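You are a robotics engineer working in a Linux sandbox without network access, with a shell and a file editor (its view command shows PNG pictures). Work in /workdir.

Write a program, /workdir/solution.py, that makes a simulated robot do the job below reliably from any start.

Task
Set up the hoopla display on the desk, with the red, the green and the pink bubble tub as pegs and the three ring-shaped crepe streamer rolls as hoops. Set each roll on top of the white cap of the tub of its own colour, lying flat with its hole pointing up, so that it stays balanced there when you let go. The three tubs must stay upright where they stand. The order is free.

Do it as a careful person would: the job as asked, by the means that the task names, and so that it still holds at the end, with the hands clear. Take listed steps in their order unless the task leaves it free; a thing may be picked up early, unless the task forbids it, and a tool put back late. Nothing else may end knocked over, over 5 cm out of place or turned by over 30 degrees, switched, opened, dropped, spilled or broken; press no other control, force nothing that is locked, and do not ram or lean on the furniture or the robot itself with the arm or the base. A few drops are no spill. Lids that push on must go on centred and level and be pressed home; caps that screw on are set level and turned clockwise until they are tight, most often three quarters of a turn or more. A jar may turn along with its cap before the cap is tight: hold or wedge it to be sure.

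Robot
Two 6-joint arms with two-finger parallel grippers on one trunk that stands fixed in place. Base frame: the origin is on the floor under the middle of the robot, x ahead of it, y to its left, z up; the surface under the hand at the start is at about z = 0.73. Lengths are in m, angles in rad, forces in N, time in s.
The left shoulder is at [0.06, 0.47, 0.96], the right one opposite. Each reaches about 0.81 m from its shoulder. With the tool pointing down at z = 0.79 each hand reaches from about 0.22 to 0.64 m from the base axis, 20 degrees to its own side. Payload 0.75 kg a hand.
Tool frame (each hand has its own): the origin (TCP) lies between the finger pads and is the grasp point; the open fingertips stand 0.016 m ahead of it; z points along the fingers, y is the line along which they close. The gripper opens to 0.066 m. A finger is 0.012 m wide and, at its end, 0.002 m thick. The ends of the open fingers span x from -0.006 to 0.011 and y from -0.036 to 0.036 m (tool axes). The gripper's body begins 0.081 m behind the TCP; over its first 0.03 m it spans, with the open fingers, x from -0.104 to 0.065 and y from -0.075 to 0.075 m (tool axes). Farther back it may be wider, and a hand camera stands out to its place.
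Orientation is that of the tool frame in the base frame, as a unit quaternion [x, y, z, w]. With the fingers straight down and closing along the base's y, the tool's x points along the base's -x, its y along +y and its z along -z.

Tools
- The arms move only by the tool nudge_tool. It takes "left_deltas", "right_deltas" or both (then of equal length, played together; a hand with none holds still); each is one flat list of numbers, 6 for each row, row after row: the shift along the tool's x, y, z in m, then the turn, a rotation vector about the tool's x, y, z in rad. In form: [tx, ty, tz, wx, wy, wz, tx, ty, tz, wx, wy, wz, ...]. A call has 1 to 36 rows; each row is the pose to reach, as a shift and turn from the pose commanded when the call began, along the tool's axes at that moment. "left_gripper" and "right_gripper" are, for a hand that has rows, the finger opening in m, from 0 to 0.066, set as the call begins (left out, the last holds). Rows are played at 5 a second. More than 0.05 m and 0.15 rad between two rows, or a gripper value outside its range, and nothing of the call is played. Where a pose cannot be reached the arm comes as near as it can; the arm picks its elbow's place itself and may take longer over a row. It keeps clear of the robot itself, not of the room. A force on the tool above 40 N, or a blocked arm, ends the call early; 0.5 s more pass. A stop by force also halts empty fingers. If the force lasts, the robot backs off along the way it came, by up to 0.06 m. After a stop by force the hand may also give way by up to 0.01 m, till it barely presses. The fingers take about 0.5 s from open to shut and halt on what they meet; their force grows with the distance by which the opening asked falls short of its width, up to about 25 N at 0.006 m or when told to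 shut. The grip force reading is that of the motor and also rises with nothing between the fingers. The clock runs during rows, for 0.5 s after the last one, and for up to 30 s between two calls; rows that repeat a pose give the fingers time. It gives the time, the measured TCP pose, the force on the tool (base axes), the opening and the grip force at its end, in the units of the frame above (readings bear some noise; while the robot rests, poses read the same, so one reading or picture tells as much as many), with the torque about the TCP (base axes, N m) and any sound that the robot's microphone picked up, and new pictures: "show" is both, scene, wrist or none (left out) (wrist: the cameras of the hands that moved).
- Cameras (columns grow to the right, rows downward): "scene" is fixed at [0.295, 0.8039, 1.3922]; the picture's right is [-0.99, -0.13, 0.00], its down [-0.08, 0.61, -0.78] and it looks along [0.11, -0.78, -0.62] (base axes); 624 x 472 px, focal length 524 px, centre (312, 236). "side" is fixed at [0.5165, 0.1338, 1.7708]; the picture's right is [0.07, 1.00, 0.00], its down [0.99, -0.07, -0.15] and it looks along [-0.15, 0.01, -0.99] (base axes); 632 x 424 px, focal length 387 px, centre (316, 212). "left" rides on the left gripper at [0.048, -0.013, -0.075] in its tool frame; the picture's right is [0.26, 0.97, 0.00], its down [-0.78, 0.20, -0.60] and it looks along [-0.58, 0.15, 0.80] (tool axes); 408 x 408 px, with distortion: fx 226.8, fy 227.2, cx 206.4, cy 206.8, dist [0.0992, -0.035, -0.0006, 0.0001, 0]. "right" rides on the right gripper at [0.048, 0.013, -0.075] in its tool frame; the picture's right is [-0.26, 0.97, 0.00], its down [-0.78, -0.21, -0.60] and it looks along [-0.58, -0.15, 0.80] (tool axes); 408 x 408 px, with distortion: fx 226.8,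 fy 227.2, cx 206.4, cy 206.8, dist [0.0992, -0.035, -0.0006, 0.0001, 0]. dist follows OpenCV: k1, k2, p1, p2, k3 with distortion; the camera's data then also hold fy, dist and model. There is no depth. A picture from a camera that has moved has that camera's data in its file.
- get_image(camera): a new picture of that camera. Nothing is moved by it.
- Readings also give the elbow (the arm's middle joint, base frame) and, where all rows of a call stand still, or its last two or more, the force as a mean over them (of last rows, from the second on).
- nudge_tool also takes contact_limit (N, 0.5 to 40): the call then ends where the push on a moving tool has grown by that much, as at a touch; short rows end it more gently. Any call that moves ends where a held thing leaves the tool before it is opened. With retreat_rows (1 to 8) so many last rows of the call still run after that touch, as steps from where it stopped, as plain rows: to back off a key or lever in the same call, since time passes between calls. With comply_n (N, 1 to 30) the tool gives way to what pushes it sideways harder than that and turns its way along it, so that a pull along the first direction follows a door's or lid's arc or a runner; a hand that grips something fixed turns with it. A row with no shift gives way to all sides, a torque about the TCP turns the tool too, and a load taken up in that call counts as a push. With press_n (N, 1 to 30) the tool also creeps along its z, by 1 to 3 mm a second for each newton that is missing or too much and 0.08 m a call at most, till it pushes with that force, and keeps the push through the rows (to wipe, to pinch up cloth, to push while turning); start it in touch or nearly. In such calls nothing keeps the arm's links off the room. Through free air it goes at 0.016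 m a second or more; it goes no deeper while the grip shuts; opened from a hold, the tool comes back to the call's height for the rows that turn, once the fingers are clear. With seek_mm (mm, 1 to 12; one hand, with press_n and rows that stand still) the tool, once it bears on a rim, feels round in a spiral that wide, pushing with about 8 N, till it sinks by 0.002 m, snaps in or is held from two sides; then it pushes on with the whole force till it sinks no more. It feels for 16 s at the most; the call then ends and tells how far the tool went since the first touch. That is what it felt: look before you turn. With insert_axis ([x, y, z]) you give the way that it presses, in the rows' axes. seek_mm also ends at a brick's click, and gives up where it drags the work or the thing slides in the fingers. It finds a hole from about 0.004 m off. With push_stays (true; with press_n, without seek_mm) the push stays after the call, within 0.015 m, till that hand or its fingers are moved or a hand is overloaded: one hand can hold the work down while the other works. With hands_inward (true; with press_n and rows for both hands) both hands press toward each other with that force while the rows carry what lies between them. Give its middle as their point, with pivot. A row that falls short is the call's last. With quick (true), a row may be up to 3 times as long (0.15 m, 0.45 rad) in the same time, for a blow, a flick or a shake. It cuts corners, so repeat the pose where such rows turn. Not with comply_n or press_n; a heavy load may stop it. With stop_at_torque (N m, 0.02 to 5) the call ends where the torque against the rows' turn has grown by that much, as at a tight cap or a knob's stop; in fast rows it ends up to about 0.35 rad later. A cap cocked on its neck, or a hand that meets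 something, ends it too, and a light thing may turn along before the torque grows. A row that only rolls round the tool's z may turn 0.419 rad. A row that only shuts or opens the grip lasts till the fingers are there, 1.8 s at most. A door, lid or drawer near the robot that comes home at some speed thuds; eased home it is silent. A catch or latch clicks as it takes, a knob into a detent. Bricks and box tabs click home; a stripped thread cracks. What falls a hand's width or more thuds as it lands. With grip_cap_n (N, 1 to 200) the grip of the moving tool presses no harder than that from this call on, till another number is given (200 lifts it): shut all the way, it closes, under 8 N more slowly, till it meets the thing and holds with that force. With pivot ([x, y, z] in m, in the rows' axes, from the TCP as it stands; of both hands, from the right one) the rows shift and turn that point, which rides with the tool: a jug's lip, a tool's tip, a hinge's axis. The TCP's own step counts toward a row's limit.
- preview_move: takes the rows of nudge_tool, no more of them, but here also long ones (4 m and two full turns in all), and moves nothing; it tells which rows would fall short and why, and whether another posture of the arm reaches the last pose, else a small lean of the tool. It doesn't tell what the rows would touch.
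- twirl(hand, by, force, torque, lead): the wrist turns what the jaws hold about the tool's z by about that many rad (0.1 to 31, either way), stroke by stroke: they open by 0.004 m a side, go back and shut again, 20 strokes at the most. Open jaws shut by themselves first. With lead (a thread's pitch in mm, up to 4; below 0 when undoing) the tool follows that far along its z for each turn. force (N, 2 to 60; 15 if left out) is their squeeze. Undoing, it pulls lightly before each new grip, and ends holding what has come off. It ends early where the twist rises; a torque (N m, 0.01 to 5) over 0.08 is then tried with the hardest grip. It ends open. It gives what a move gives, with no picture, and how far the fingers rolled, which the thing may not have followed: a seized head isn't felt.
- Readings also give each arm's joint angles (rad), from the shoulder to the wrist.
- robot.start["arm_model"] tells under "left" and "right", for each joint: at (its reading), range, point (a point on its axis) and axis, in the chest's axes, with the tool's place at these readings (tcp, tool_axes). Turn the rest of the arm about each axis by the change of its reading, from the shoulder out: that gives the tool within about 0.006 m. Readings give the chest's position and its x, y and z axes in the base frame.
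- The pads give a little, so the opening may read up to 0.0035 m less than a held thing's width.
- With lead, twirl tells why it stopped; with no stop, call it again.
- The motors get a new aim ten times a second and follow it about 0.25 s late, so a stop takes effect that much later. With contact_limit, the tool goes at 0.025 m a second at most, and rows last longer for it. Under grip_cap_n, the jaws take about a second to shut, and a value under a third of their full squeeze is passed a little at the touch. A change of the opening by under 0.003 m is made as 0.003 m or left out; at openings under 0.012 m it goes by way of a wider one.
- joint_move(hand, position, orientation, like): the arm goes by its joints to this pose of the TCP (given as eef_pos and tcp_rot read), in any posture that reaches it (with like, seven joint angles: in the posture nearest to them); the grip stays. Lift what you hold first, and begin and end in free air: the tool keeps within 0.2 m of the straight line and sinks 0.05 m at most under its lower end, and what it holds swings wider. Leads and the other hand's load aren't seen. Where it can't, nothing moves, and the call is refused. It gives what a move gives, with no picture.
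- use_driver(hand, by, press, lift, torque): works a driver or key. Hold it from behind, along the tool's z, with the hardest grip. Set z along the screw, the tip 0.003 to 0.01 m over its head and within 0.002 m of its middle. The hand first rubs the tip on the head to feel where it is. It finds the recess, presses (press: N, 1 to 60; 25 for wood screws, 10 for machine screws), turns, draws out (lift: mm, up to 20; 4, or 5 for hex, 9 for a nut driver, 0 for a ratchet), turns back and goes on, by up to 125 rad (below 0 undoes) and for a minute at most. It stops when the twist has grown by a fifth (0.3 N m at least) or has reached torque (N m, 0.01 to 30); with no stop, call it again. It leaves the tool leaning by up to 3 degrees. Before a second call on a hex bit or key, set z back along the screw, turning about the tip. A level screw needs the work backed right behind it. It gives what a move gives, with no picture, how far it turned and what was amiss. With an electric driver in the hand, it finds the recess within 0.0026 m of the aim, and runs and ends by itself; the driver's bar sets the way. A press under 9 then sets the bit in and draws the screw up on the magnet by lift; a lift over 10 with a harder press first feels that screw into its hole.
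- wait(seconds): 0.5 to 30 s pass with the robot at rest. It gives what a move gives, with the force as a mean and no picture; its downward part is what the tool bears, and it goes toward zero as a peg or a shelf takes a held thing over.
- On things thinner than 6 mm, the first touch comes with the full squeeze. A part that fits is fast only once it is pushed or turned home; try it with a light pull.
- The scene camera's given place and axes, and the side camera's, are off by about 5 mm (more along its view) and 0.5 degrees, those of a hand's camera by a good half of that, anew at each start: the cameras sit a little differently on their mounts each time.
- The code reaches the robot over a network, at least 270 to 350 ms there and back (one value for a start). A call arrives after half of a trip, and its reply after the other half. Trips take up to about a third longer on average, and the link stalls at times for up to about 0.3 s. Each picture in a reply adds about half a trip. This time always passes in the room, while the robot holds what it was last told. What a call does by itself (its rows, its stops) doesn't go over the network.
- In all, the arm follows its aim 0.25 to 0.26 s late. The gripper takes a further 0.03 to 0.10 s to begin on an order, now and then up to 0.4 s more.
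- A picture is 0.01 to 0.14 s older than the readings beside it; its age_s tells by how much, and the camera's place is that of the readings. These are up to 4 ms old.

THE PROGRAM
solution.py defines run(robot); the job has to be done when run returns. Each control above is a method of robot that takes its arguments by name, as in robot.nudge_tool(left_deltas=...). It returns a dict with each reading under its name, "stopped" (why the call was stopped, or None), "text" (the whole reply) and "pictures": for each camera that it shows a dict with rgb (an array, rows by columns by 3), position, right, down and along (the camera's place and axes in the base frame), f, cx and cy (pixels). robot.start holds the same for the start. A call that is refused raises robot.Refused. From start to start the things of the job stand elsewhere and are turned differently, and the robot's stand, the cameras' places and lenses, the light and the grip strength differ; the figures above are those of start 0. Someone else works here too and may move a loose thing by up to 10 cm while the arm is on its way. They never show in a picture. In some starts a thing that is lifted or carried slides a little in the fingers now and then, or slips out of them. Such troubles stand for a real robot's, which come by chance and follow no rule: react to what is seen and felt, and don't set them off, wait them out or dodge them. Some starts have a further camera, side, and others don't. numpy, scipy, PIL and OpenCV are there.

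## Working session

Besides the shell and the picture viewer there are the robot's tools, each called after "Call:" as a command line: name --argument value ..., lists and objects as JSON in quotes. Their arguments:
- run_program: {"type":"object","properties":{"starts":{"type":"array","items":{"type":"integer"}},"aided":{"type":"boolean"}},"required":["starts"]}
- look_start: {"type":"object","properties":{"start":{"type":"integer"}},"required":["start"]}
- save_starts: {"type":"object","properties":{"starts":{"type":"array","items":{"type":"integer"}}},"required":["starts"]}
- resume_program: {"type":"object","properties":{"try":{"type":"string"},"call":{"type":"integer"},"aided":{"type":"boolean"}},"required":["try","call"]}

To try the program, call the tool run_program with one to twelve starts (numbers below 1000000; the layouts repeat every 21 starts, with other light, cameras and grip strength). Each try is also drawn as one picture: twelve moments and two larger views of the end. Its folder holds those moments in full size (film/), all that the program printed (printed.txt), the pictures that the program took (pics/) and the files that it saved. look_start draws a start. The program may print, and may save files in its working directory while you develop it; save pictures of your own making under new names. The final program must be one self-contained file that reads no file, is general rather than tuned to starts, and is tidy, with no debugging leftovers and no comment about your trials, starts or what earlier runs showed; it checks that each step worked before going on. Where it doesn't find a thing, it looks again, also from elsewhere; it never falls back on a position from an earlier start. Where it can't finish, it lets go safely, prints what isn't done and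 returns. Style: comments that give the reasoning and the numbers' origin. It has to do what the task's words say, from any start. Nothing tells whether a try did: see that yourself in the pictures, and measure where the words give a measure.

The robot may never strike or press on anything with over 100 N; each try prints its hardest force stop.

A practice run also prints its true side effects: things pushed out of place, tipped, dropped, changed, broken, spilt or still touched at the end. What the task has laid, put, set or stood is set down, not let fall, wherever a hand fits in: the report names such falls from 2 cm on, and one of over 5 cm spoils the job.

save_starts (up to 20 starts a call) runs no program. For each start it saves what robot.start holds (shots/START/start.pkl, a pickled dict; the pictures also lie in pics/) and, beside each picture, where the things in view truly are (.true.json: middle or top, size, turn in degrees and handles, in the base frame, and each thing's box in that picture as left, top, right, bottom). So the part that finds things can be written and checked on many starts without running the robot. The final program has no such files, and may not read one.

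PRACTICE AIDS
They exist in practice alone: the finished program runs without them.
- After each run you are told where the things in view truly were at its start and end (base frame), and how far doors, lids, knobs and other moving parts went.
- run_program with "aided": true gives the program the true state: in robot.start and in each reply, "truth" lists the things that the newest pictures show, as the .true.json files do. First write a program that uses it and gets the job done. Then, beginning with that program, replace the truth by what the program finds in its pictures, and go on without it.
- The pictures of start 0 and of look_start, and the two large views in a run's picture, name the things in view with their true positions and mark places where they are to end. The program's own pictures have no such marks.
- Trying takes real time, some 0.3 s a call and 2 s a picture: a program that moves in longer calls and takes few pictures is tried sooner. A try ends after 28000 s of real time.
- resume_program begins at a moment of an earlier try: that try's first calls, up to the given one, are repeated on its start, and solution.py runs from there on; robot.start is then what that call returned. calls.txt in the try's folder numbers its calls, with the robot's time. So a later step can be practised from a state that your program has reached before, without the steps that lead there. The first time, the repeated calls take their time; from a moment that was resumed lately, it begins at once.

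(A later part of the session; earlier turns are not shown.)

```bash
cd /workdir && cat src/b_world.py
```

```text
class World:
    """An extended Kalman filter over the poses of the six things and the errors of the four
    cameras. A hand camera's error is that of its hand, which stays about the same in the tool
    frame from one posture to the next. A held roll's pose is kept in the tool frame too."""

    KEYS = tuple(itertools.product(COLOURS, ("roll", "tub")))
    NAMES = ("scene", "side") + HANDS + KEYS
    SLOTS = {name: np.arange(6 * i, 6 * i + 6) for i, name in enumerate(NAMES)}
    REST = np.zeros(6 * len(NAMES))
    SURE = 0.55  # a match that look-alikes on the desk do not reach

    def __init__(self, arms):
        self.arms, self.poses, self.holder = arms, {}, {}
        self.cov = np.eye(len(self.REST))
        self.views = {}  # each camera's newest picture
        self.seen = {}  # how many points of each thing's outline the newest picture confirmed
        # The data sheet's errors, in m and rad.
        for name in ("scene", "side"):
            self.reset(name, np.zeros(3), np.eye(3), [0.008] * 3 + [0.01] * 3)
        for name in HANDS:
            self.reset(name, np.zeros(3), np.eye(3), [0.007] * 3 + [0.05] * 3)

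    def reset(self, name, position, axes, spread):
        slot = self.SLOTS[name]
        self.poses[name] = position, axes
        self.cov[slot] = self.cov[:, slot] = 0
        self.loosen(name, spread)

    def loosen(self, name, spread):
        self.cov[self.SLOTS[name], self.SLOTS[name]] += np.square(spread)

    def stand(self, thing, spread):
        """The thing rests on something level, its place known to about spread."""
        self.holder.pop(thing.key, None)
        self.reset(thing.key, thing.foot, thing.axes, [spread, spread, 0.0005, 0.005, 0.005, 0.005])

    def hold(self, key, hand):
        """The roll rides with the hand from now on; the fingers have centred it between them."""
        roll, (position, axes) = self.thing(key), self.tool(hand)
        foot = (roll.foot - position) @ axes - [0, (roll.middle - position) @ axes[:, 1], 0]
        self.holder[key] = hand
        self.reset(key, foot, axes.T @ roll.axes, [0.004] * 3 + [0.06] * 3)

    def forget(self, key):
        self.holder.pop(key, None)
        self.poses.pop(key, None)

    def pose(self, name, x=REST):
        (position, axes), change = self.poses[name], x[self.SLOTS[name]]
        return position + change[:3], turn(change[3:]) @ axes

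    def tool(self, hand, x=REST):
        """Where the hand truly is."""
        arm, (shift, twist) = self.arms[hand], self.pose(hand, x)
        return arm.position + arm.axes @ shift, arm.axes @ twist

    def thing(self, key, x=REST):
        foot, axes = self.pose(key, x)
        if key in self.holder:
            position, tool = self.tool(self.holder[key], x)
            foot, axes = position + tool @ foot, tool @ axes
        return Thing(key, foot, axes)

    def things(self, but=None, x=REST):
        return [self.thing(key, x) for key in self.KEYS if key in self.poses and key != but]

    def aim(self, name, x=REST):
        """The camera's newest view, with the camera put where it truly is."""
        view = self.views[name]
        if name in HANDS:
            (position, axes), arm = self.tool(name, x), self.arms[name]
            twist = axes @ arm.axes.T
            view.position = position + twist @ (view.given[0] - arm.position)
        else:
            shift, twist = self.pose(name, x)
            view.position = view.given[0] + shift
        view.axes = twist @ view.given[1]
        return view

    def linearise(self, name, key, marks, x):
        """By how much points of a thing miss their pixels, and how that depends on the state,
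        both in units of the noise: 0.7 px of the picture and 0.6 mm of the thing's shape."""
        points, pixels, normals = marks

        def misses(state):
            seen_at = self.aim(name, state).project(self.thing(key, state).world(points))
            return np.nan_to_num(((seen_at - pixels) * normals).sum(1))

        view = self.aim(name, x)
        noise = np.hypot(0.7, 0.0006 * view.focal[0] / norm(self.thing(key, x).middle - view.position))
        now, slopes = misses(x), np.zeros((len(points), len(x)))
        for part in {name, key, self.holder.get(key, key)}:
            for i in self.SLOTS[part]:
                slopes[:, i] = (misses(x + 1e-6 * (np.arange(len(x)) == i)) - now) / 1e-6
        return now / noise, slopes / noise

    def solve(self, name, marks, x, scale):
        """Two robust Gauss-Newton steps. Neighbouring points of an outline share their errors,
        so each counts a quarter."""
        prior = np.linalg.inv(self.cov)
        for _ in range(2):
            info, pull = prior.copy(), prior @ x
            for key in marks:
                miss, slopes = self.linearise(name, key, marks[key], x)
                weighted = slopes.T * 0.25 / (1 + (miss / scale) ** 2)
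                info, pull = info + weighted @ slopes, pull + weighted @ miss
            x = x - np.linalg.solve(info, pull)
        return x, info

    def sight(self, name, key):
        """Searches the picture for a standing thing, as far round as someone may have moved it.
        Returns its middle as marks, or None. A thing that is not where the filter can explain
        has been moved: it starts afresh at its new place."""
        view = self.aim(name)
        found, score = search(view, self.thing(key), (0.12, 0.12), self.things(but=key))
        pixel = view.project(found.middle)
        if score < self.SURE or not np.isfinite(pixel).all():
            return None
        marks = np.tile([0, 0, found.height / 2], (2, 1)), np.tile(pixel, (2, 1)), np.eye(2)
        miss, slopes = self.linearise(name, key, marks, self.REST)
        if miss @ np.linalg.solve(slopes @ self.cov @ slopes.T + 9 * np.eye(2), miss) > 16:
            self.stand(found, 0.015)
        return marks

    def update(self, name, picture):
        """Takes in a picture: first the things' rough places in it, then their outlines."""
        self.views[name] = View(picture)
        eye = self.aim(name).position
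        # Far things are too small in a hand camera, and the side camera sees tubs end on.
        keys = [thing.key for thing in self.things()
                if not (name in HANDS and norm(thing.middle - eye) > 0.45 or name == "side" and thing.kind == "tub")]
        for key in keys:
            self.loosen(key, [0.002] * 3 + [0.03] * 3 if key in self.holder else [0.0005] * 2 + [0] * 4)
        marks = {key: self.sight(name, key) for key in keys if key not in self.holder}
        x, _ = self.solve(name, {key: m for key, m in marks.items() if m}, self.REST, 20)
        for reach in (24, 12, 6, 3, 3) if name in HANDS else (5, 3, 2):
            marks = {key: edges(self.aim(name, x), self.thing(key, x), self.things(key, x), reach) for key in keys}
            marks = {key: m for key, m in marks.items() if len(m[0]) >= 6}  # fewer are strays
            x, info = self.solve(name, marks, x, max(1, reach / 4))
        self.seen = {key: int((np.abs(self.linearise(name, key, m, x)[0]) < 1.5).sum()) for key, m in marks.items()}
        self.poses = {part: self.pose(part, x) for part in self.poses}
        self.cov = np.linalg.inv(info)

    def discover(self, name, picture, least):
        """Searches the whole desk for the things whose place is not known, best match first.
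        Returns how many it finds."""
        self.views[name] = View(picture)
        for count in itertools.count():
            guesses = [Thing(key, [0.5, 0, DESK_Z]) for key in self.KEYS
                       if key not in self.poses and not (name == "side" and key[1] == "tub")]
            finds = [search(self.aim(name), guess, (0.3, 0.6), self.things()) for guess in guesses]
            found, score = max(finds, key=lambda find: find[1], default=(None, -1))
            if score < least:
                return count
            self.stand(found, 0.03)

    def confirms(self, key):
        """Whether the newest picture showed the thing; of a tub, a band beyond a held roll will do."""
        return self.seen.get(key, 0) >= (20 if key[1] == "roll" else 8)

    def drop_absent(self, name):
        """Forgets the things whose places the camera's newest picture shows bare."""
        view = self.aim(name)
        for thing in self.things():
            if thing.key not in self.holder and not self.confirms(thing.key):
                masks = view.masks_without(self.things(but=thing.key))
                if match(view, masks, thing, thing.foot[None])[0] < -0.3:
                    self.forget(thing.key)

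    def free_spots(self):
        """Places where the scene picture shows a hand's width of bare desk. The desk is the
        smooth, bright stretch of the picture that surrounds the things."""
        view, angles = self.aim("scene"), np.linspace(0, 2 * np.pi, 60)
        smooth = cv2.GaussianBlur(view.rgb, (0, 0), 0.7)
        slope = np.hypot(cv2.Sobel(smooth, -1, 1, 0), cv2.Sobel(smooth, -1, 0, 1)).max(2) / 8
        patches = cv2.connectedComponents(np.uint8((slope < 0.03) & (smooth.max(2) > 0.5)), connectivity=4)[1]
        others = self.things()
        around = view.project(np.array([ring(0.05, angles, DESK_Z) + t.foot * [1, 1, 0] for t in others]))
        votes = np.bincount(np.nan_to_num(sample(np.float32(patches), around)).astype(int).ravel(), minlength=2)
        desk = np.float32(patches == 1 + votes[1:].argmax())
        spots = np.array([[x, y, DESK_Z] for x in np.arange(0.32, 0.61, 0.04) for y in np.arange(-0.32, 0.33, 0.04)])
        discs = spots[:, None] + ring(np.linspace(0, 0.07, 8)[:, None], angles, 0).reshape(-1, 3)
        bare = np.nan_to_num(sample(desk, view.project(discs))).mean(1) > 0.98
        return [spot for spot in spots[bare] if all(norm((t.foot - spot)[:2]) > 0.09 for t in others)]
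```

```bash
cd /workdir && cat src/c_arm.py src/d_plan.py
```

```text
# ---------------------------------------------------------------- moving

def about(axis, angle):
    """Rotation matrices about one coordinate axis, for an array of angles."""
    matrix = np.zeros(np.shape(angle) + (3, 3))
    i, j = (axis + 1) % 3, (axis + 2) % 3
    matrix[..., axis, axis] = 1
    matrix[..., i, i] = matrix[..., j, j] = np.cos(angle)
    matrix[..., j, i], matrix[..., i, j] = np.sin(angle), -np.sin(angle)
    return matrix


def heading(axes):
    """The level direction in which a tool with these axes reaches out."""
    return unit(np.cross(axes[..., 1], UP))


class Arm:
    """One arm. A posture is six angles: the arm's bearing, the upper arm's dip, the elbow's
    bend, the forearm's twist, the wrist's bend and the tool's roll."""

    TOOL = np.array([[0, 0, 1], [0, 1, 0], [-1, 0, 0]])  # the tool's axes on a straight, level arm

    def __init__(self, start, name):
        self.name = name
        model = start["arm_model"][name]
        points = np.array(model["point"])
        self.shoulder = points[1] + start["chest position"]
        self.upper, self.fore = norm(points[3] - points[1]), norm(points[5] - points[3])
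        self.hand = norm(model["tcp"] - points[5])
        self.read(start)
        outward = (self.position - self.axes[:, 2] * self.hand - self.shoulder) @ self.axes
        self.command = self.posture(self.position, np.zeros(3), UP @ self.axes, outward, 0.0)
        self.rising = np.full(6, 0.5)  # 1 for a joint that last moved up its scale, 0 down

    def read(self, reply):
        quaternion = np.array(reply[self.name + "_tcp_rot"])
        sine = norm(quaternion[:3])
        self.axes = turn(quaternion[:3] / (sine + 1e-12) * 2 * np.arctan2(sine, quaternion[3]))
        self.position = np.array(reply[self.name + "_eef_pos"])
        self.opening = reply[self.name + "_opening"]

    def links(self, q):
        """The elbow, the wrist, the TCP and the tool's axes in these postures."""
        upper = about(2, q[..., 0]) @ about(1, q[..., 1])
        fore = upper @ about(1, q[..., 2])
        axes = fore @ about(0, q[..., 3]) @ about(1, q[..., 4]) @ about(0, q[..., 5]) @ self.TOOL
        elbow = self.shoulder + upper[..., 0] * self.upper
        wrist = elbow + fore[..., 0] * self.fore
        return elbow, wrist, wrist + axes[..., 2] * self.hand, axes

    def pose(self, q):
        return self.links(q)[2:]

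    def posture(self, place, point, up, ahead, swing):
        """The postures that bring a point of the tool frame to a place, with two directions of
        that frame pointing up and ahead; ahead is the arm's own bearing plus swing. The arguments
        may be arrays. Where a place is out of reach, the elbow comes out straight."""
        left = unit(np.cross(up, ahead))
        level = np.stack(np.broadcast_arrays(np.cross(left, up), left, up), -2)
        bearing = np.arctan2(*np.moveaxis(place - self.shoulder, -1, 0)[1::-1])
        for _ in range(12):  # the wrist's place and the arm's bearing depend a little on each other
            axes = about(2, bearing + swing) @ level
            x, y, z = np.moveaxis(place - axes @ (point + [0, 0, self.hand]) - self.shoulder, -1, 0)
            bearing, last = (bearing + 2 * np.arctan2(y, x)) / 3, bearing
        cosine = (x * x + y * y + z * z - self.upper ** 2 - self.fore ** 2) / (2 * self.upper * self.fore)
        bend = np.arccos(np.clip(cosine, -1, 1))
        dip = -np.arctan2(z, np.hypot(x, y)) - np.arctan2(self.fore * np.sin(bend), self.upper + self.fore * np.cos(bend))
        wrist = about(1, -dip - bend) @ about(2, -last) @ axes @ self.TOOL.T
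        twist = np.arctan(-wrist[..., 1, 0] / (wrist[..., 2, 0] + 1e-9))
        wrist = about(0, -twist) @ wrist
        return np.stack(np.broadcast_arrays(last, dip, bend, twist, np.arctan2(-wrist[..., 2, 0], wrist[..., 0, 0]),
                                            np.arctan2(-wrist[..., 1, 2], wrist[..., 1, 1])), -1)

    def nearest(self, q):
        """The posture near q that has the pose last read. The least squares are damped, so that
        a straight wrist does not twist round for the sake of a few milliradians."""
        def miss(posture):
            position, axes = self.pose(posture)
            return np.r_[self.position - position, 0.2 * rotvec(self.axes @ axes.T)]

        for _ in range(4):
            now = miss(q)
            slopes = np.column_stack([(now - miss(q + 1e-4 * e)) / 1e-4 for e in np.eye(6)])
            q = q + np.linalg.solve(slopes.T @ slopes + 1e-3 * np.eye(6), slopes.T @ now)
        return q

    def halt(self, commands):
        """After a stop among these commands, the pose read is the one commanded."""
        self.command = self.nearest(min(commands, key=lambda q: norm(self.pose(q)[0] - self.position)))
        self.rising = np.array([0.5, 0.9, 0.5, 0.5, 0.5, 0.5])  # a shoulder trails least on its way down

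    def slack(self, q):
        """How far each joint's command must reverse before friction lets the joint follow, in rad.
        The shoulder's grows with the arm's weight on it. These are four fifths of what the
        joints show: falling short is put right by the next move, overshooting would hunt."""
        reach = norm((self.links(q)[1] - self.shoulder)[:2])
        return 0.8 * np.array([0.0065, 0.09 * reach, 0.017, 0.006, 0.009, 0.006])

    def path(self, goals, pace):
        """Commands, one a row, that take the arm through these postures at about pace m a row.
        Each leg first takes up the slack of the joints that reverse, then eases in and out."""
        q = self.nearest(self.command)
        lead = self.command - q - (self.rising - 1) * self.slack(q)
        commands = []
        for goal in goals:
            self.rising = np.where(np.abs(goal - q) > 0.002, goal > q, self.rising)
            start, end = (p + lead + (self.rising - 1) * self.slack(p) for p in (q, goal))
            length = max(norm(self.pose(goal)[0] - self.pose(q)[0]), 0.4 * np.abs(goal - q).max())
            t = np.linspace(0, 1, int(length / pace) + 3)[:, None]
            commands += list(start + (end - start) * t * t * (3 - 2 * t))
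            q = goal
        return commands + commands[-1:]  # a last row at rest, so that the picture shows the pose read

    def rows(self, commands):
        """The commands as nudge_tool's rows, which count from the pose last commanded."""
        (origin, frame), self.command = self.pose(self.command), commands[-1]
        return [float(value) for position, axes in map(self.pose, commands)
                for value in np.r_[(position - origin) @ frame, rotvec(frame.T @ axes)]]


# ---------------------------------------------------------------- planning

def box(low, high):
    """Points through a box, close enough together that no tub fits between them."""
    ticks = [np.linspace(a, b, int((b - a) / 0.025) + 2) for a, b in zip(low, high)]
    return np.array(list(itertools.product(*ticks)))


# The open hand in the tool frame, from the data sheet and from the fixed cameras' pictures.
FINGERS = np.concatenate([np.linspace([x, side * 0.036, 0.016], [root, side * 0.06, -0.04], 6)
                          for x, root in ((-0.006, -0.022), (0.011, 0.025)) for side in (-1, 1)])
HAND_BODY = np.concatenate([box((-0.022, -0.06, -0.081), (0.025, 0.06, -0.04)),  # the fingers' roots
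                            box((-0.035, -0.075, -0.125), (0.035, 0.075, -0.081)),  # their rail
                            box((0.03, -0.03, -0.10), (0.065, 0.03, -0.065)),  # the camera
                            box((-0.104, -0.03, -0.15), (-0.035, 0.03, -0.081)),  # the motor
                            box((-0.035, -0.035, -0.23), (0.035, 0.035, -0.125))])  # the wrist
PLATE_X, PLATE_Z = 0.19, 0.833  # front edge and top of the plate that the arms stand on

GRIP_H = 0.029  # the TCP over a held roll's foot: the fingertips end 12 mm above its underside
LEANS = np.radians([6, 15, 21, 27, 33, 39, 45])  # forward, from fingers straight down
SWINGS = np.radians([0, -20, 20, -40, 40, -65, 65, -90, 90, -130, 130])
# Ways in, as stations (back, up) from the goal in m. They start above the loaded tubs and go only
# ahead and down, so that the joints seldom reverse. The fingers slide round a roll from behind,
# where they have room to spare, rather than come down past its rim.
DESK_WAY = ((0.07, 0.18), (0.055, 0.09), (0.04, 0.05), (0.03, 0.022), (0.0, 0.0))
CAP_WAY = ((0.05, 0.08), (0.02, 0.04), (0.004, 0.014), (0.0, 0.0))
CRUISE_Z = 0.945  # at this height of the TCP a held roll clears a loaded tub by over 3 cm
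# Costs: 1 is a slight drawback, such as passing 2 cm from a thing.
RELAY = 8.0  # setting a roll down on the way, to take it again
HOPELESS = 1000.0


class Approach:
    """How a hand comes to a roll's place: the direction of its tool frame that is to point up, the
    point of that frame that goes GRIP_H over the place, and how far the hand is swung round from
    the arm's own bearing. lean and swing may be arrays, to weigh many approaches at once."""

    def __init__(self, world, hand, lean, swing):
        self.world, self.hand, self.lean, self.swing = world, hand, lean, swing
        self.up, self.point = np.stack([-np.sin(lean), 0 * lean, -np.cos(lean)], -1), np.zeros(3)

    @classmethod
    def holding(cls, world, key, swing):
        """The approach that keeps the held roll upright, however it now sits in the fingers."""
        foot, axes = world.pose(key)
        approach = cls(world, world.holder[key], np.arccos(-axes[2, 2]), swing)
        approach.up, approach.point = axes[:, 2], foot + axes[:, 2] * GRIP_H
        return approach

    def postures(self, foot, way):
        """The postures at the stations of a way to this place, with the hand's error allowed for."""
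        arm, (shift, error) = self.world.arms[self.hand], self.world.pose(self.hand)
        up = self.up @ error.T
        # A well-leant hand may have its wrist straight, and then cannot swing at all. So it is
        # kept exactly in the arm's plane, and only the tool's roll levels the fingers.
        planar = (self.swing == 0) & (self.lean > np.radians(18))
        ahead = np.where(np.expand_dims(planar, -1), UP, np.cross(error[:, 1], up))
        grip = shift + error @ self.point, up, ahead, self.swing
        forward = heading(arm.pose(arm.posture(foot + UP * GRIP_H, *grip))[1] @ error)
        return np.stack([arm.posture(foot + UP * (GRIP_H + rise) - forward * back, *grip) for back, rise in way], -2)

    def foot(self):
        """The place that the hand is at now."""
        position, axes = self.world.tool(self.hand)
        return position + axes @ self.point - UP * GRIP_H

    def miss(self, foot, station=(0, 0)):
        """How far the hand is from a station of its way: ahead, to the left and above."""
        offset, ahead = self.foot() - foot, heading(self.world.tool(self.hand)[1])
        return np.array([offset @ ahead + station[0], offset @ np.cross(UP, ahead), offset[2] - station[1]])

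    def weigh(self, foot, way, obstacles):
        """What the posture costs, and what passing each of the obstacles costs, by their names."""
        q = self.postures(foot, way)
        q = np.concatenate([q, (q[..., 1:, :] + q[..., :-1, :]) / 2], -2)
        (position, axes), (shift, error) = self.world.arms[self.hand].pose(q), self.world.pose(self.hand)
        shape = shift + np.concatenate([FINGERS, HAND_BODY]) @ error.T
        points = position[..., None, :] + shape @ np.swapaxes(axes, -1, -2)
        x, z = points[..., len(FINGERS):, 0], points[..., len(FINGERS):, 2]

        def crowding(gaps, wanted=0.03):
            gap = gaps.min((-2, -1))
            return (np.maximum(wanted - gap, 0) / 0.008) ** 2 + np.where(gap < 0.003, HOPELESS, 0)

        # With the elbow bent by under 0.7 rad, friction alone can read as a 40 N push. A forearm
        # that twists far, or much along the way, is near its singular posture.
        bend, twist = q[..., 2], q[..., 3]
        awkward = (bend.min(-1) < 0.45) | (bend.max(-1) > 2.6) | (np.ptp(twist, axis=-1) > 0.6)
        # From 25 to 40 degrees of lean the camera sees a tub best, past the near rim of a held roll.
        view = (self.lean - np.radians(32)) / np.radians(10 if way is CAP_WAY else 30)
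        # Beyond the things of the job stands other stock, as high as the tubs.
        unknown = max(thing.foot[0] for thing in self.world.things()) + 0.06
        cost = ((np.maximum(0.85 - bend.min(-1), 0) / 0.1) ** 2 + (np.abs(twist).max(-1) / 0.7) ** 4
                + np.where(awkward, HOPELESS, 0) + np.abs(self.swing) + view ** 2
                + crowding(np.maximum(x - PLATE_X, z - PLATE_Z), 0.025) + crowding(z - DESK_Z, 0.035)
                + crowding(np.maximum(unknown - x, z - DESK_Z - TUB_H), 0.02))
        # The fingers always pass close over the cap that they load.
        return cost, {name: crowding(thing.distance(points), 0.015 if norm((thing.foot - foot)[..., :2]) < 0.01 else 0.03)
                      for name, thing in obstacles.items()}

    def cost(self, foot, way, but):
        """The whole cost among the things as they stand now, but for the roll that is handled."""
        cost, passing = self.weigh(foot, way, {thing.key: thing for thing in self.world.things(but)})
        return cost + sum(passing.values())


def cap(world, colour):
    return world.thing((colour, "tub")).foot + UP * TUB_H


def choose_pick(world, colours):
    """The first pick of the best order: the roll's key, the approach and its cost. A roll is set
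    down with the hand and the lean that took it, and is in the way both on the desk and on its tub."""
    obstacles = {thing.key: thing for thing in world.things()}
    obstacles.update({(colour, "placed"): Thing((colour, "roll"), cap(world, colour)) for colour in colours})
    tables = {}
    for hand, colour in itertools.product(HANDS, colours):
        approaches = Approach(world, hand, LEANS[:, None], SWINGS)
        tables[hand, colour, "pick"] = approaches.weigh(obstacles[colour, "roll"].foot, DESK_WAY, obstacles)
        tables[hand, colour, "place"] = approaches.weigh(cap(world, colour), CAP_WAY, obstacles)

    def costs(colour, step, before):
        absent = {(c, "roll" if c in before else "placed") for c in colours} | {(colour, "roll")}
        return np.array([cost + sum(passing[name] for name in passing if name not in absent)
                         for cost, passing in (tables[hand, colour, step] for hand in HANDS)])

    def totals(colour, before):
        place = costs(colour, "place", before)
        return costs(colour, "pick", before) + np.minimum(place.min(2, keepdims=True), place.min() + RELAY)

    def order_cost(order):  # of orders that cost the same, the one with its hardest step last
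        return sum(totals(colour, order[:i]).min() * 0.99 ** i for i, colour in enumerate(order))

    colour = min(itertools.permutations(colours), key=order_cost)[0]
    total = totals(colour, ())
    hand, lean, swing = np.unravel_index(total.argmin(), total.shape)
    return (colour, "roll"), Approach(world, HANDS[hand], LEANS[lean], SWINGS[swing]), total.min()


def choose_spot(world, key, spots):
    """Of these free spots, the best to set the held roll down on and take it from again, and its cost."""
    spots = np.array(spots)[:, None]
    cost = Approach.holding(world, key, 0.0).cost(spots, DESK_WAY, key)[:, 0]
    if (key[0], "tub") in world.poses:
        onward = [Approach(world, hand, LEANS, 0.0).cost(spots, DESK_WAY, key)
                  + Approach(world, hand, LEANS[:, None], SWINGS).cost(cap(world, key[0]), CAP_WAY, key).min(1)
                  for hand in HANDS]
        cost = cost + np.minimum(np.min(onward, (0, 2)), HOPELESS / 2)
    return spots[cost.argmin(), 0], cost.min()
```

```bash
cd /workdir && cat src/e_job.py; cat dev/build.sh dev/tail.py dev/load.py
```

```text
# ---------------------------------------------------------------- the job

OPEN = 0.066
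GRIP_N = 15  # ample for a roll of paper, and squashes it less than the full 25 N
BRISK, SLOW = 0.025, 0.008  # m a row, in the open and among the things
TRIES = 5  # picks of one roll before it is given up


class Job:
    def __init__(self, robot):
        self.robot = robot
        self.arms = {hand: Arm(robot.start, hand) for hand in HANDS}
        self.world = World(self.arms)
        self.fixed = [name for name in ("scene", "side") if name in robot.start["pictures"]]
        self.parked = {}  # the bearing of each arm that is out of the way
        self.approaches = {}  # how each hand last came down among the things
        self.spots = []  # free places on the desk
        self.picks = dict.fromkeys(COLOURS, 0)

    # ---- single calls

    def play(self, hand, commands, show=None, **options):
        """Plays commands, then takes in the readings and the pictures."""
        arm, world = self.arms[hand], self.world
        self.parked.pop(hand, None)
        position, axes = arm.position, arm.axes
        for first in range(0, len(commands), 36):
            if show and first + 36 >= len(commands):
                options["show"] = show
            options[hand + "_deltas"] = arm.rows(commands[first:first + 36])
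            reply = self.robot.nudge_tool(**options)
            arm.read(reply)
            if reply["stopped"]:
                arm.halt(commands[first:first + 36])
                break
        # The hand's error drifts with the posture.
        travel = norm(arm.position - position) + 0.2 * norm(rotvec(axes.T @ arm.axes))
        world.loosen(hand, [0.0008 + 0.012 * travel] * 3 + [0.004 + 0.06 * travel] * 3)
        key = self.held(hand)
        if key and not 0.045 < arm.opening < OPEN - 0.002:
            world.forget(key)
            raise Setback(f"the {key[0]} roll is not in the fingers")
        if reply["stopped"]:
            raise Setback(reply["stopped"])
        for name in ("scene", hand):
            if name in reply["pictures"]:
                world.update(name, reply["pictures"][name])
        if key and hand in reply["pictures"]:
            self.approaches[hand] = Approach.holding(world, key, self.approaches[hand].swing)

    def move(self, hand, goals, pace, show=None):
        self.play(hand, self.arms[hand].path(goals, pace), show)

    def grip(self, hand, opening):
        arm = self.arms[hand]
        self.play(hand, [arm.command] * 6, **{hand + "_gripper": opening, "grip_cap_n": GRIP_N})

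    def withdraw(self, hand, way, show=None):
        """Moves the hand back and up from where it is, keeping its attitude."""
        approach = self.approaches[hand]
        self.move(hand, approach.postures(approach.foot(), way), 1.5 * SLOW, show)

    def rise(self, hand):
        """Gets a hand that is among the things up to where it can travel. Empty fingers first
        slide back off whatever is between them."""
        height = CRUISE_Z - self.world.tool(hand)[0][2]
        if height > 0.025 and hand in self.approaches:
            self.withdraw(hand, [(0, height)] if self.held(hand) else [(0.025, 0.012), (0.04, height)])

    def held(self, hand):
        return next((key for key, holder in self.world.holder.items() if holder == hand), None)

    def hang(self, hand, bearing, reach, height):
        """The posture with the hand high up and nearly upright; bearing counts toward the middle."""
        arm = self.arms[hand]
        bearing = -np.sign(arm.shoulder[1]) * bearing
        place = np.r_[arm.shoulder[:2] + reach * np.array([np.cos(bearing), np.sin(bearing)]), height]
        return arm.posture(place, np.zeros(3), unit(np.array([-0.2, 0, -1])), UP, 0.0)

    def park(self, hand, elsewhere=False):
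        """Folds an arm away, ahead of its shoulder or in over the robot, whichever hides less
        from the scene camera."""
        if hand in self.parked and not elsewhere:
            return
        arm, eye = self.arms[hand], self.world.aim("scene").position
        desk = np.array([[x, y, DESK_Z] for x in (0.3, 0.45, 0.6) for y in np.linspace(-0.4, 0.4, 9)])
        sights = unit(desk - eye)

        def hides(bearing):
            elbow, wrist, tcp, _ = arm.links(self.hang(hand, bearing, 0.28, 1.08))
            body = np.concatenate([np.linspace(elbow, wrist, 6), np.linspace(wrist, tcp, 4)]) - eye
            return (np.linalg.norm(np.cross(body[:, None], sights), axis=2).min(0) < 0.07).sum()

        bearing = min((b for b in (0.0, 1.2) if b != self.parked.get(hand)), key=hides)
        self.rise(hand)
        self.move(hand, [self.hang(hand, bearing, 0.28, 1.08)], BRISK)
        self.parked[hand] = bearing

    # ---- looking round

    def missing(self):
        return [key for key in World.KEYS if key not in self.world.poses]

    def take_in(self, name, picture, least=World.SURE):
        self.world.update(name, picture)
        if name in self.fixed:
            self.world.drop_absent(name)
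        if self.world.discover(name, picture, least):
            self.world.update(name, picture)
        if name == "scene" and len(self.missing()) < 4:
            self.spots = self.world.free_spots()

    def look(self, name, least=World.SURE):
        self.take_in(name, self.robot.get_image(camera=name)["pictures"][name], least)

    def survey(self):
        """Looks over the desk with the arms out of the way. What is not found is looked for with
        the arms elsewhere, then with the hands' cameras, and at last by a poorer match."""
        for elsewhere in (False, True):
            for hand in HANDS:
                self.park(hand, elsewhere)
            for name in self.fixed:
                self.look(name)
            if not self.missing():
                return
        for hand in HANDS:
            for bearing in (0.3, 0.7, 1.0):
                if self.missing():
                    self.move(hand, [self.hang(hand, bearing, 0.36, 1.02)], BRISK)
                    self.look(hand)
            self.park(hand)
        if self.missing():
            self.look("scene", least=0.35)

    def is_done(self, colour):
        """Whether the roll is known to stand on the cap, with its middle inside the cap's rim."""
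        world, key = self.world, (colour, "roll")
        if key not in world.poses or key in world.holder or (colour, "tub") not in world.poses:
            return False
        return norm(world.thing(key).foot - cap(world, colour)) < CAP_R

    # ---- handling

    def goal(self, target):
        """Where a roll's foot is to be taken or put: target is a thing's key or a spot."""
        if not isinstance(target, tuple):
            return target
        return cap(self.world, target[0]) if target[1] == "tub" else self.world.thing(target).foot

    def steer(self, hand, target, station, tolerance, pace=SLOW, show="wrist"):
        """Brings the hand to a station of its way, looking after each move, till it is within
        tolerance (ahead, sideways, in height). Returns whether it is."""
        world = self.world
        for _ in range(4):
            before = self.goal(target)
            self.move(hand, self.approaches[hand].postures(before, [station]), pace, show)
            # From the highest stations the target may be just outside the hand camera's picture.
            if isinstance(target, tuple) and station[1] < 0.07 and not world.confirms(target):
                world.forget(target)
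                raise Setback(f"the {target[0]} {target[1]} is not seen where it was")
            if norm(self.goal(target) - before) > 0.025:
                raise Setback("what the hand was making for has been moved")
            if (np.abs(self.approaches[hand].miss(self.goal(target), station)) < tolerance).all():
                return True
        return False

    def descend(self, hand, key, target, way, stations):
        """Takes the hand over to its way and down the upper stations, making sure at each that the
        way is still about as free as it was planned."""
        planned = self.approaches[hand].cost(self.goal(target), way, key)
        for i, station in enumerate(way[:stations]):
            self.steer(hand, target, station, 0.03 / (i + 1), 1.5 * SLOW if i else BRISK, "both" if i < 2 else "wrist")
            if self.approaches[hand].cost(self.goal(target), way, key) > planned + RELAY:
                raise Setback("the way in is not as free as it seemed")

    def fetch(self, colours):
        """Picks up the roll that is best taken next."""
        key, approach, cost = choose_pick(self.world, colours)
        hand = approach.hand
        self.picks[key[0]] += 1
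        if cost >= HOPELESS:
            raise Setback(f"no hand can get the {key[0]} roll to its tub")
        self.park(HANDS[1 - HANDS.index(hand)])
        self.rise(hand)
        self.approaches[hand] = approach
        self.descend(hand, key, key, DESK_WAY, 3)
        # Fingertips a few mm off the line glance off the roll's round side and centre it.
        self.steer(hand, key, DESK_WAY[3], (0.006, 0.002, 0.006))
        if not self.steer(hand, key, DESK_WAY[4], 0.004):
            raise Setback(f"the fingers did not get round the {key[0]} roll")
        self.world.hold(key, hand)
        self.grip(hand, 0.0)
        self.withdraw(hand, [(0, CRUISE_Z - DESK_Z - GRIP_H)], "wrist")

    def deliver(self, key):
        """Takes the held roll to its tub or, if this grip will not do for that, to a free spot."""
        world, colour, hand = self.world, key[0], self.world.holder[key]
        self.rise(hand)
        target, swing, cost = None, 0.0, HOPELESS
        if (colour, "tub") in world.poses:
            costs = Approach.holding(world, key, SWINGS).cost(cap(world, colour), CAP_WAY, key)
            target, swing, cost = (colour, "tub"), SWINGS[costs.argmin()], costs.min()
        if cost > RELAY and self.spots:
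            spot, detour = choose_spot(world, key, self.spots)
            if detour + RELAY < cost:
                target, swing, cost = spot, 0.0, detour
        if cost >= HOPELESS:
            raise Setback(f"there is nowhere to put the {colour} roll")
        self.approaches[hand] = Approach.holding(world, key, swing)
        self.set_down(hand, key, target)

    def set_down(self, hand, key, target):
        """Sets the held roll on a tub or a spot, lets go and sees that it stays."""
        world, on_tub = self.world, isinstance(target, tuple)
        self.descend(hand, key, target, CAP_WAY if on_tub else DESK_WAY, 2)
        for _ in range(3):
            self.steer(hand, target, CAP_WAY[2], (0.003, 0.002, 0.006) if on_tub else 0.008)
            self.touch_down(hand, target)
            # 6 mm leaves the roll's middle 10 mm inside the cap's rim.
            if not on_tub or norm(self.approaches[hand].miss(self.goal(target))[:2]) < 0.006:
                break
            self.withdraw(hand, [(0, 0.025)], "wrist")
        else:
            raise Setback(f"the {key[0]} roll would not come down on the middle of the cap")
        world.stand(Thing(key, np.r_[world.thing(key).foot[:2], self.goal(target)[2]]), 0.003)
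        self.grip(hand, OPEN)
        # Backward the fingers are soon wide of the roll; upward they would pass its whole side.
        self.withdraw(hand, [(0.03, 0.012), (0.055, 0.06)], "both")
        if not world.confirms(key) or on_tub and not self.is_done(key[0]):
            world.forget(key)
            raise Setback(f"the {key[0]} roll did not stay where it was put")

    def touch_down(self, hand, target):
        """Lowers the held roll till it rests. The force reading is mostly friction, but the arm is
        so soft that a few mm of command press with only a newton or two: the roll rests when
        the hand no longer follows."""
        arm, approach, stalls = self.arms[hand], self.approaches[hand], 0
        self.move(hand, approach.postures(self.goal(target), [(0, 0)]), SLOW / 2)
        for _ in range(8):
            height, gap = arm.position[2], approach.miss(self.goal(target))[2]
            self.move(hand, approach.postures(approach.foot(), [(0, -0.003)]), SLOW / 2)
            stalls = stalls + 1 if height - arm.position[2] < 0.0012 else 0
            if stalls >= (1 if gap < 0.002 else 2):  # friction alone can swallow one step
                self.play(hand, [arm.command], "wrist")
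                return
        raise Setback("the roll found nothing to rest on")

    def work(self):
        world = self.world
        for name in self.fixed:
            self.take_in(name, self.robot.start["pictures"][name])
        for hand in HANDS:
            world.update(hand, self.robot.start["pictures"][hand])
        surveyed = False
        for _ in range(40):
            try:
                colours = [colour for colour in COLOURS if not self.is_done(colour) and self.picks[colour] < TRIES]
                ready = [c for c in colours if (c, "roll") in world.poses and (c, "tub") in world.poses]
                if not surveyed and (ready != colours or not (ready or world.holder)):
                    self.survey()
                    surveyed = True
                    continue
                if not (ready or world.holder):
                    return
                surveyed = False
                if world.holder:
                    self.deliver(next(iter(world.holder)))
                else:
                    self.fetch(ready)
            except Setback as setback:
                print(f"Starting over: {setback}.")
                self.recover()

    def recover(self):
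        for hand in HANDS:
            if hand not in self.world.holder.values() and self.arms[hand].opening < OPEN - 0.002:
                self.grip(hand, OPEN)


def run(robot):
    job = Job(robot)
    job.work()
    left = [colour for colour in COLOURS if not job.is_done(colour)]
    print(f"Not done: no roll on the tub in {', '.join(left)}." if left else "All three rolls stand on their tubs.")
#!/bin/bash
cd /workdir
if [ "$1" = final ]; then cat src/*.py > solution.py; else cat src/*.py dev/tail.py > solution.py; fi
python -m py_compile solution.py && rm -rf __pycache__ && wc -l solution.py


# ======== development only ========
import pickle as _pickle, traceback as _tb, sys as _sys
np.set_printoptions(precision=1, suppress=True, linewidth=200)
_run = run
class _Rec:
    def __init__(s, robot):
        s.r, s.start, s.Refused, s.log = robot, robot.start, robot.Refused, [('start', {}, robot.start)]
    def __getattr__(s, name):
        def call(**a):
            r = getattr(s.r, name)(**a); s.log.append((name, a, r)); return r
        return call
def _truth(job):
    out = ''
    for t in job.robot.log[-1][2].get('truth', []):
        kind = 'tub' if 'bubble' in t['name'] else 'roll' if 'crepe' in t['name'] else None
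        c = [u for u in job.world.things() if u.kind == kind]
        if not c: continue
        u = min(c, key=lambda u: norm(u.middle - t['centre']))
        if u.key == job._key or u.key == (job._key[0], 'tub') or t['tilt'] > 2:
            out += f" {u.colour[0]}{kind[0]}{np.array(t['centre'])*1000} t{t['tilt']} e{(u.middle - t['centre'])*1000}"
    return out
_play = Job.play
def _p(job, hand, commands, show=None, **o):
    fr = _sys._getframe(1); names = []
    while fr and len(names) < 4:
        if fr.f_code.co_name not in ('move', '_s', '_p'): names.append(fr.f_code.co_name)
        if 'key' in fr.f_locals and isinstance(fr.f_locals['key'], tuple): job._key = fr.f_locals['key']
        fr = fr.f_back
    job._key = getattr(job, '_key', ('', ''))
    f1 = _sys._getframe(1); goal = f1.f_locals.get('goals'); f2 = _sys._getframe(2)
    try:
        _play(job, hand, commands, show, **o)
    finally:
        arm = job.arms[hand]; r = job.robot.log[-1][2]; line = f"{len(job.robot.log)-1:3d} t={r['time']:5.1f} {hand[0]} {names[0][:8]:8s} n{len(commands):2d} p{arm.position*1000}"
        if goal is not None: line += f" trk{(arm.position - arm.pose(goal[-1])[0]) @ about(2, goal[-1][0])*1000}"
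        if f2.f_code.co_name in ('steer', 'touch_down'):
            try: line += f" miss{job.approaches[hand].miss(job.goal(f2.f_locals['target']), f2.f_locals.get('station', (0, 0)))*1000}"
            except KeyError: pass
        line += f" F{norm(r[hand+'_wrist_force']):.0f} op{arm.opening*1000:.1f}"
        if show: line += ' seen ' + ' '.join(f'{k[0][0]}{k[1][0]}{v}' for k, v in job.world.seen.items()) + f" err{job.world.poses[hand][0]*1000}{np.degrees(rotvec(job.world.poses[hand][1]))}"
        k = job.held(hand)
        if k and show: f, A = job.world.poses[k]; line += f" held{(f + A[:, 2]*GRIP_H)*1000} lean{np.degrees(np.arccos(-A[2, 2])):.1f} side{np.degrees(A[1, 2]):.1f}"
        print(line + _truth(job) + (f" STOP {r['stopped']}" if r['stopped'] else ''))
Job.play = _p
_choose = choose_pick
def choose_pick(world, colours):
    k, a, c = _choose(world, colours); print(f'PLAN {k} {a.hand} lean {np.degrees(a.lean):.0f} swing {np.degrees(a.swing):.0f} cost {c:.1f}'); return k, a, c
_stand = World.stand
def _st(w, thing, spread):
    if spread == 0.015: print('MOVED', thing.key, (thing.foot - w.thing(thing.key).foot)*1000)
    _stand(w, thing, spread)
World.stand = _st
_forget = World.forget
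def _fg(w, key):
    print('FORGET', key); _forget(w, key)
World.forget = _fg
def run(robot):
    rec = _Rec(robot)
    try:
        _run(rec)
    except Exception:
        print(_tb.format_exc())
    finally:
        if not hasattr(robot, 'notes'): _pickle.dump(rec.log, open('log.pkl', 'wb'))
import glob
SRC=''.join(open(f).read() for f in sorted(glob.glob('/workdir/src/*.py')))
open('/tmp/hoopla.py','w').write(SRC)
import sys;sys.path[:0]=['/tmp','/workdir/dev']
from hoopla import *
import hoopla,pickle,time
from reach import truth
np.set_printoptions(precision=1,suppress=True,linewidth=200)
```

```bash
cd /workdir && cat dev/mock.py; ls -la runs/006_start1 runs/006_start1/film | head -50; nproc; free -g
```

```text
"""Crude stand-in for the simulator: slack joints, hand error, ray-cast pictures. For logic tests only."""
from load import *
from scipy.spatial.transform import Rotation
COL={'red':(.8,.13,.1),'green':(.2,.55,.2),'pink':(.93,.5,.58)}
class Refused(Exception):pass
class Mock:
    Refused=Refused
    def __init__(s,n,events=(),seed=0,side=True):
        s.rng=np.random.default_rng(seed+n);d,o=truth(n%21);s.d=d;s.events=list(events);s.calls=0;s.npics=0;s.notes=[]
        s.T={(c,k):Thing((c,k),np.r_[xy,DESK_Z]) for (k,c),xy in o.items()}
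        s.K={h:Arm(d,h) for h in HANDS};s.qc={h:s.K[h].command.copy() for h in HANDS};s.q={h:s.qc[h].copy() for h in HANDS}
        s.cmd={h:s.K[h].pose(s.q[h]) for h in HANDS};s.op={h:.066 for h in HANDS};s.held={}
        s.err={h:(s.rng.normal(0,.005,3),s.rng.normal(0,.04,3),s.rng.normal(0,.003,(3,3)),s.rng.normal(0,.012,(3,3))) for h in HANDS}
        s.cerr={c:(s.rng.normal(0,.005,3),turn(s.rng.normal(0,.006,3))) for c in('scene','side')}
        s.mount={}
        for h in HANDS:
            v=View(d['pictures'][h]);a=s.K[h];s.mount[h]=(v.position-a.position)@a.axes,a.axes.T@v.axes
        s.rays={};s.mingap={};s.t=0
        s.start=s.reply(['scene']+['side']*side+list(HANDS));s.start['arm_model']=d['arm_model']
    def true(s,h,q=None):
        q=s.q[h] if q is None else q
        p,R=s.K[h].pose(q);a,b,A,B=s.err[h];return p+R@(a+A@np.sin(q[:3])),R@turn(b+B@np.sin(q[:3]))
    def render(s,c):
        s.npics+=1;pic={k:v for k,v in s.d['pictures'][c].items()};v=View(pic);H,W=v.rgb.shape[:2]
        if c in HANDS:
            p,R=s.K[c].pose(s.q[c]);m,M=s.mount[c];G=R@M;pic.update(position=p+R@m,right=G[:,0],down=G[:,1],along=G[:,2])
            p,R=s.true(c);v.position,v.axes=p+R@m,R@M
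        else: v.position=v.position+s.cerr[c][0];v.axes=s.cerr[c][1]@v.axes
        if c not in s.rays:
            uv=np.stack(np.meshgrid(np.arange(W),np.arange(H)),-1).reshape(-1,1,2).astype(np.float32)
            Km=np.array([[v.focal[0],0,v.centre[0]],[0,v.focal[1],v.centre[1]],[0,0,1]])
            s.rays[c]=np.c_[cv2.undistortPoints(uv,Km,v.dist)[:,0],np.ones(H*W)]
        D=s.rays[c]@v.axes.T;t=(DESK_Z-v.position[2])/D[:,2];P=v.position+t[:,None]*D
        desk=(t>0)&(P[:,0]>.23)&(P[:,0]<1)&(np.abs(P[:,1])<.5);img=np.where(desk[:,None],[.92,.78,.52],[.5,.5,.42]);depth=np.where(desk,t,9.)
        for T in s.T.values():
            parts=[(ROLL_R,0,ROLL_H,COL[T.colour])] if T.kind=='roll' else [(TUB_R,0,.03,COL[T.colour]),(TUB_R,.03,.058,np.array(COL[T.colour])*.9),(TUB_R,.058,COLLAR_H-.002,COL[T.colour]),(CAP_R,0,COLLAR_H,COL[T.colour]),(CAP_R,COLLAR_H,TUB_H,(.95,.95,.95))]
            o=T.local(v.position);w=D@T.axes;a=(w[:,:2]**2).sum(1)+1e-12;b=w[:,:2]@o[:2]/a
            for r,lo,hi,col in parts:
                root=b*b-(o[:2]@o[:2]-r*r)/a;i=np.nonzero(root>0)[0];hf=np.sqrt(root[i]);f=(np.array([[lo],[hi]])-o[2])/w[i,2]
                en=np.maximum(-b[i]-hf,f.min(0));hit=(en<np.minimum(-b[i]+hf,f.max(0)))&(en>0)&(en<depth[i]);i=i[hit];depth[i]=en[hit];img[i]=col
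        img=np.ascontiguousarray(img.reshape(H,W,3),np.float32);depth=depth.reshape(H,W)
        def blob(pts):
            u=v.project(pts);ok=np.isfinite(u[:,0])
            if ok.sum()>2:
                m=np.zeros((H,W),np.uint8);cv2.fillConvexPoly(m,cv2.convexHull(u[ok].round().astype(np.int32)),1)
                img[(m>0)&(depth>((pts[ok]-v.position)@v.axes[:,2]).mean())]=.15
        for h in HANDS:
            p,R=s.true(h)
            for sg in(-1,1): F=FINGERS[FINGERS[:,1]*sg>0]-[0,sg*(.066-s.op[h])/2,0];blob(p+np.r_[F,F*[1,0,1]+[0,sg*s.op[h]/2,0]]@R.T)
            if c not in HANDS:
                blob(p+HAND_BODY@R.T);e,w,_,_=s.K[h].links(s.q[h]);B=box([-.03]*3,[.03]*3)
                blob(np.r_[e+B,w+B]);blob(np.r_[e+B,s.K[h].shoulder+B])
        img=cv2.GaussianBlur(img,(0,0),.7)+s.rng.normal(0,.005,img.shape)
        pic['rgb']=(img.clip(0,1)*255).astype(np.uint8);return pic
    def reply(s,cams,stopped=None):
        r={'stopped':stopped,'text':'','time':s.t,'chest position':s.d['chest position'],'pictures':{c:s.render(c) for c in cams}}
        for h in HANDS:
            p,R=s.K[h].pose(s.q[h]);r[h+'_eef_pos']=list(p.round(4));r[h+'_tcp_rot']=list(Rotation.from_matrix(R).as_quat().round(3));r[h+'_opening']=s.op[h]
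        return r
    def get_image(s,camera): return {'pictures':{camera:s.render(camera)}}
    def support(s,foot):
        for T in s.T.values():
            if T.kind=='tub' and norm((T.foot-foot)[:2])<ROLL_R+CAP_R and foot[2]>DESK_Z+.08: return DESK_Z+TUB_H,T
        return DESK_Z,None
    def drop(s,h):
        key,_,_=s.held.pop(h);T=s.T[key];z,tub=s.support(T.foot)
        off=norm((tub.foot-T.foot)[:2]) if tub else 0
        s.notes.append(f'{key[0]} let go {1000*(T.rims()[:,2].min()-z):.1f} mm over {"tub" if tub else "desk"}, off {off*1000:.1f}, tilt {np.degrees(np.arccos(T.axes[2,2])):.1f}')
        s.T[key]=Thing(key,np.r_[T.foot[:2],z]) if off<CAP_R else Thing(key,np.r_[(tub.foot+unit(T.foot-tub.foot-UP*(T.foot-tub.foot)[2])*.08)[:2],DESK_Z])
    def nudge_tool(s,show=None,grip_cap_n=None,**a):
        s.calls+=1;h='left' if 'left_deltas' in a else 'right';rows=np.array(a[h+'_deltas']).reshape(-1,6);K=s.K[h];stopped=None
        st=np.diff(np.r_[[np.zeros(6)],rows],axis=0)
        if len(rows)>36 or np.linalg.norm(st[:,:3],axis=1).max()>.05 or max(norm(rotvec(turn(a_[3:]).T@turn(b_[3:]))) for a_,b_ in zip(np.r_[[np.zeros(6)],rows],rows))>.15: raise Refused('rows')
        g=a.get(h+'_gripper')
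        if g is not None:
            if g>.06:
                s.op[h]=g
                if h in s.held:s.drop(h)
            else:
                p,R=s.true(h);s.op[h]=0
                for key,T in s.T.items():
                    m=(T.middle-p)@R
                    if T.kind=='roll' and norm(m)<.022:
                        s.notes.append(f'{key[0]} gripped at {m*1000}');s.held[h]=key,(T.foot-p)@R-[0,m[1],0],turn(s.rng.normal(0,.02,3))@R.T@T.axes;s.op[h]=.056
        p0,R0=s.cmd[h];noise=s.rng.normal(0,.002,6);s.t+=.8
        for row in rows:
            s.t+=.2;K.position,K.axes=s.cmd[h]=p0+R0@row[:3],R0@turn(row[3:]);s.qc[h]=K.nearest(K.nearest(s.qc[h]))
            w=K.slack(s.qc[h])/.8;lo=s.qc[h]-w/2+noise;lo[1]=s.qc[h][1]-.005+noise[1];q=np.clip(s.q[h],lo,lo+w)
            if h in s.held:
                key,f,A=s.held[h]
                for _ in range(3):
                    p,R=s.true(h,q);T=Thing(key,p+R@f,R@A);pen=s.support(T.foot)[0]-T.foot[2]
                    if pen>0:q[1]-=pen/norm((p-K.shoulder)[:2])
                p,R=s.true(h,q);s.T[key]=Thing(key,p+R@f,R@A)
            s.q[h]=q;p,R=s.true(h);pts=p+np.r_[FINGERS,HAND_BODY]@R.T
            if h in s.held: pts=np.r_[pts,s.T[s.held[h][0]].rims()]
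            for key,T in s.T.items():
                if h in s.held and key[0]==s.held[h][0][0] and (key[1]=='roll' or norm((T.foot-p)[:2])<.06):continue
                g=T.distance(pts).min()
                if T.kind=='roll' and norm((T.foot-p)[:2])<.045: continue
                s.mingap[key]=min(s.mingap.get(key,9),g)
            s.mingap['plate']=min(s.mingap.get('plate',9),np.maximum(pts[:,0]-PLATE_X,pts[:,2]-PLATE_Z).min())
            o=HANDS[1-HANDS.index(h)];po,Ro=s.true(o);s.mingap['arm']=min(s.mingap.get('arm',9),np.linalg.norm(pts[::7,None]-(po+HAND_BODY[::7]@Ro.T),axis=2).min())
            for e in list(s.events):
                r=e(s,h)
                if r: s.events.remove(e);stopped=r if isinstance(r,str) else None
            if stopped: s.qc[h]=s.q[h].copy();s.cmd[h]=K.pose(s.q[h]);break
        return s.reply({None:[],'wrist':[h],'scene':['scene'],'both':['scene',h]}[show],stopped)
    def result(s):
        return [round(1000*norm(s.T[c,'roll'].foot-s.T[c,'tub'].foot-UP*TUB_H),1) for c in COLOURS]
def shove(kind,near,nth=0):
    def e(s,h):
        p=s.true(h)[0]
        for key,T in s.T.items():
            if T.kind==kind and (h in s.held)==(kind=='tub') and T.foot[2]<.74 and norm(T.foot+UP*T.height-p)<near and (kind=='roll' or key[0]==s.held[h][0][0]):
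                for _ in range(200):
                    a=s.rng.uniform(0,7);f=T.foot+s.rng.uniform(.03,.1)*np.array([np.cos(a),np.sin(a),0])
                    if .29<f[0]<.7 and abs(f[1])<.43 and all(norm((f-U.foot)[:2])>.075 for U in s.T.values() if U is not T): s.T[key]=Thing(key,f);s.notes.append(f'shoved {key}');return True
    return e
def slip(s,h):
    if h in s.held and s.true(h)[0][2]>.8+.14*s.rng.random() and s.rng.random()<.1:
        s.drop(h);s.op[h]=0;return 'the held thing left the tool'
def slide(s,h):
    if h in s.held and s.rng.random()<.02:
        k,f,A=s.held[h];s.held[h]=k,f+s.rng.normal(0,.005,3)*[1,0,1],turn([0,s.rng.normal(0,.15),0])@A;s.notes.append('slid');return True
if __name__=='__main__':
    ev={'-':lambda:[],'roll':lambda:[shove('roll',.1)],'tub':lambda:[shove('tub',.12)],'slip':lambda:[slip],'slide':lambda:[slide]*3}[sys.argv[1]]
    for n in map(int,sys.argv[2:]):
        m=Mock(n,ev(),side=n%2==0);t0=time.time();run(m)
        print(n,m.result(),'calls',m.calls,'pics',m.npics,'t',round(m.t),'gap',min((round(v*1000),str(k)) for k,v in m.mingap.items()),round(time.time()-t0));print('    '+'\n    '.join(m.notes),flush=True)
runs/006_start1:
total 1436
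drwxr-xr-x 4 agent agent    4096 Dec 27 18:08 .
drwxr-xr-x 7 agent agent    4096 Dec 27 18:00 ..
-rw-r--r-- 1 agent agent    1343 Jan  1  1970 calls.txt
drwxr-xr-x 2 agent agent    4096 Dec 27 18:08 film
-rw-r--r-- 1 agent agent 1373829 Jan  1  1970 film.png
drwxr-xr-x 2 agent agent    4096 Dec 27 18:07 pics
-rw-r--r-- 1 agent agent   13619 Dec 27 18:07 printed.txt
-rw-r--r-- 1 agent agent   55337 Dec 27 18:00 solution.py

runs/006_start1/film:
total 3020
drwxr-xr-x 2 agent agent   4096 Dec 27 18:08 .
drwxr-xr-x 4 agent agent   4096 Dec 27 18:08 ..
-rw-r--r-- 1 agent agent 271712 Jan  1  1970 00_0s.png
-rw-r--r-- 1 agent agent 273973 Jan  1  1970 01_13s.png
-rw-r--r-- 1 agent agent 269624 Jan  1  1970 02_33s.png
-rw-r--r-- 1 agent agent 243226 Jan  1  1970 03_56s.png
-rw-r--r-- 1 agent agent 273680 Jan  1  1970 04_73s.png
-rw-r--r-- 1 agent agent 238822 Jan  1  1970 05_92s.png
-rw-r--r-- 1 agent agent 238542 Jan  1  1970 06_104s.png
-rw-r--r-- 1 agent agent 242338 Jan  1  1970 07_125s.png
-rw-r--r-- 1 agent agent 243017 Jan  1  1970 08_143s.png
-rw-r--r-- 1 agent agent 244528 Jan  1  1970 09_171s.png
-rw-r--r-- 1 agent agent 244855 Jan  1  1970 10_190s.png
-rw-r--r-- 1 agent agent 275481 Jan  1  1970 11_202s.png
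2
               total        used        free      shared  buff/cache   available
Mem:               3           0           3           0           0           3
Swap:              0           0           0
```

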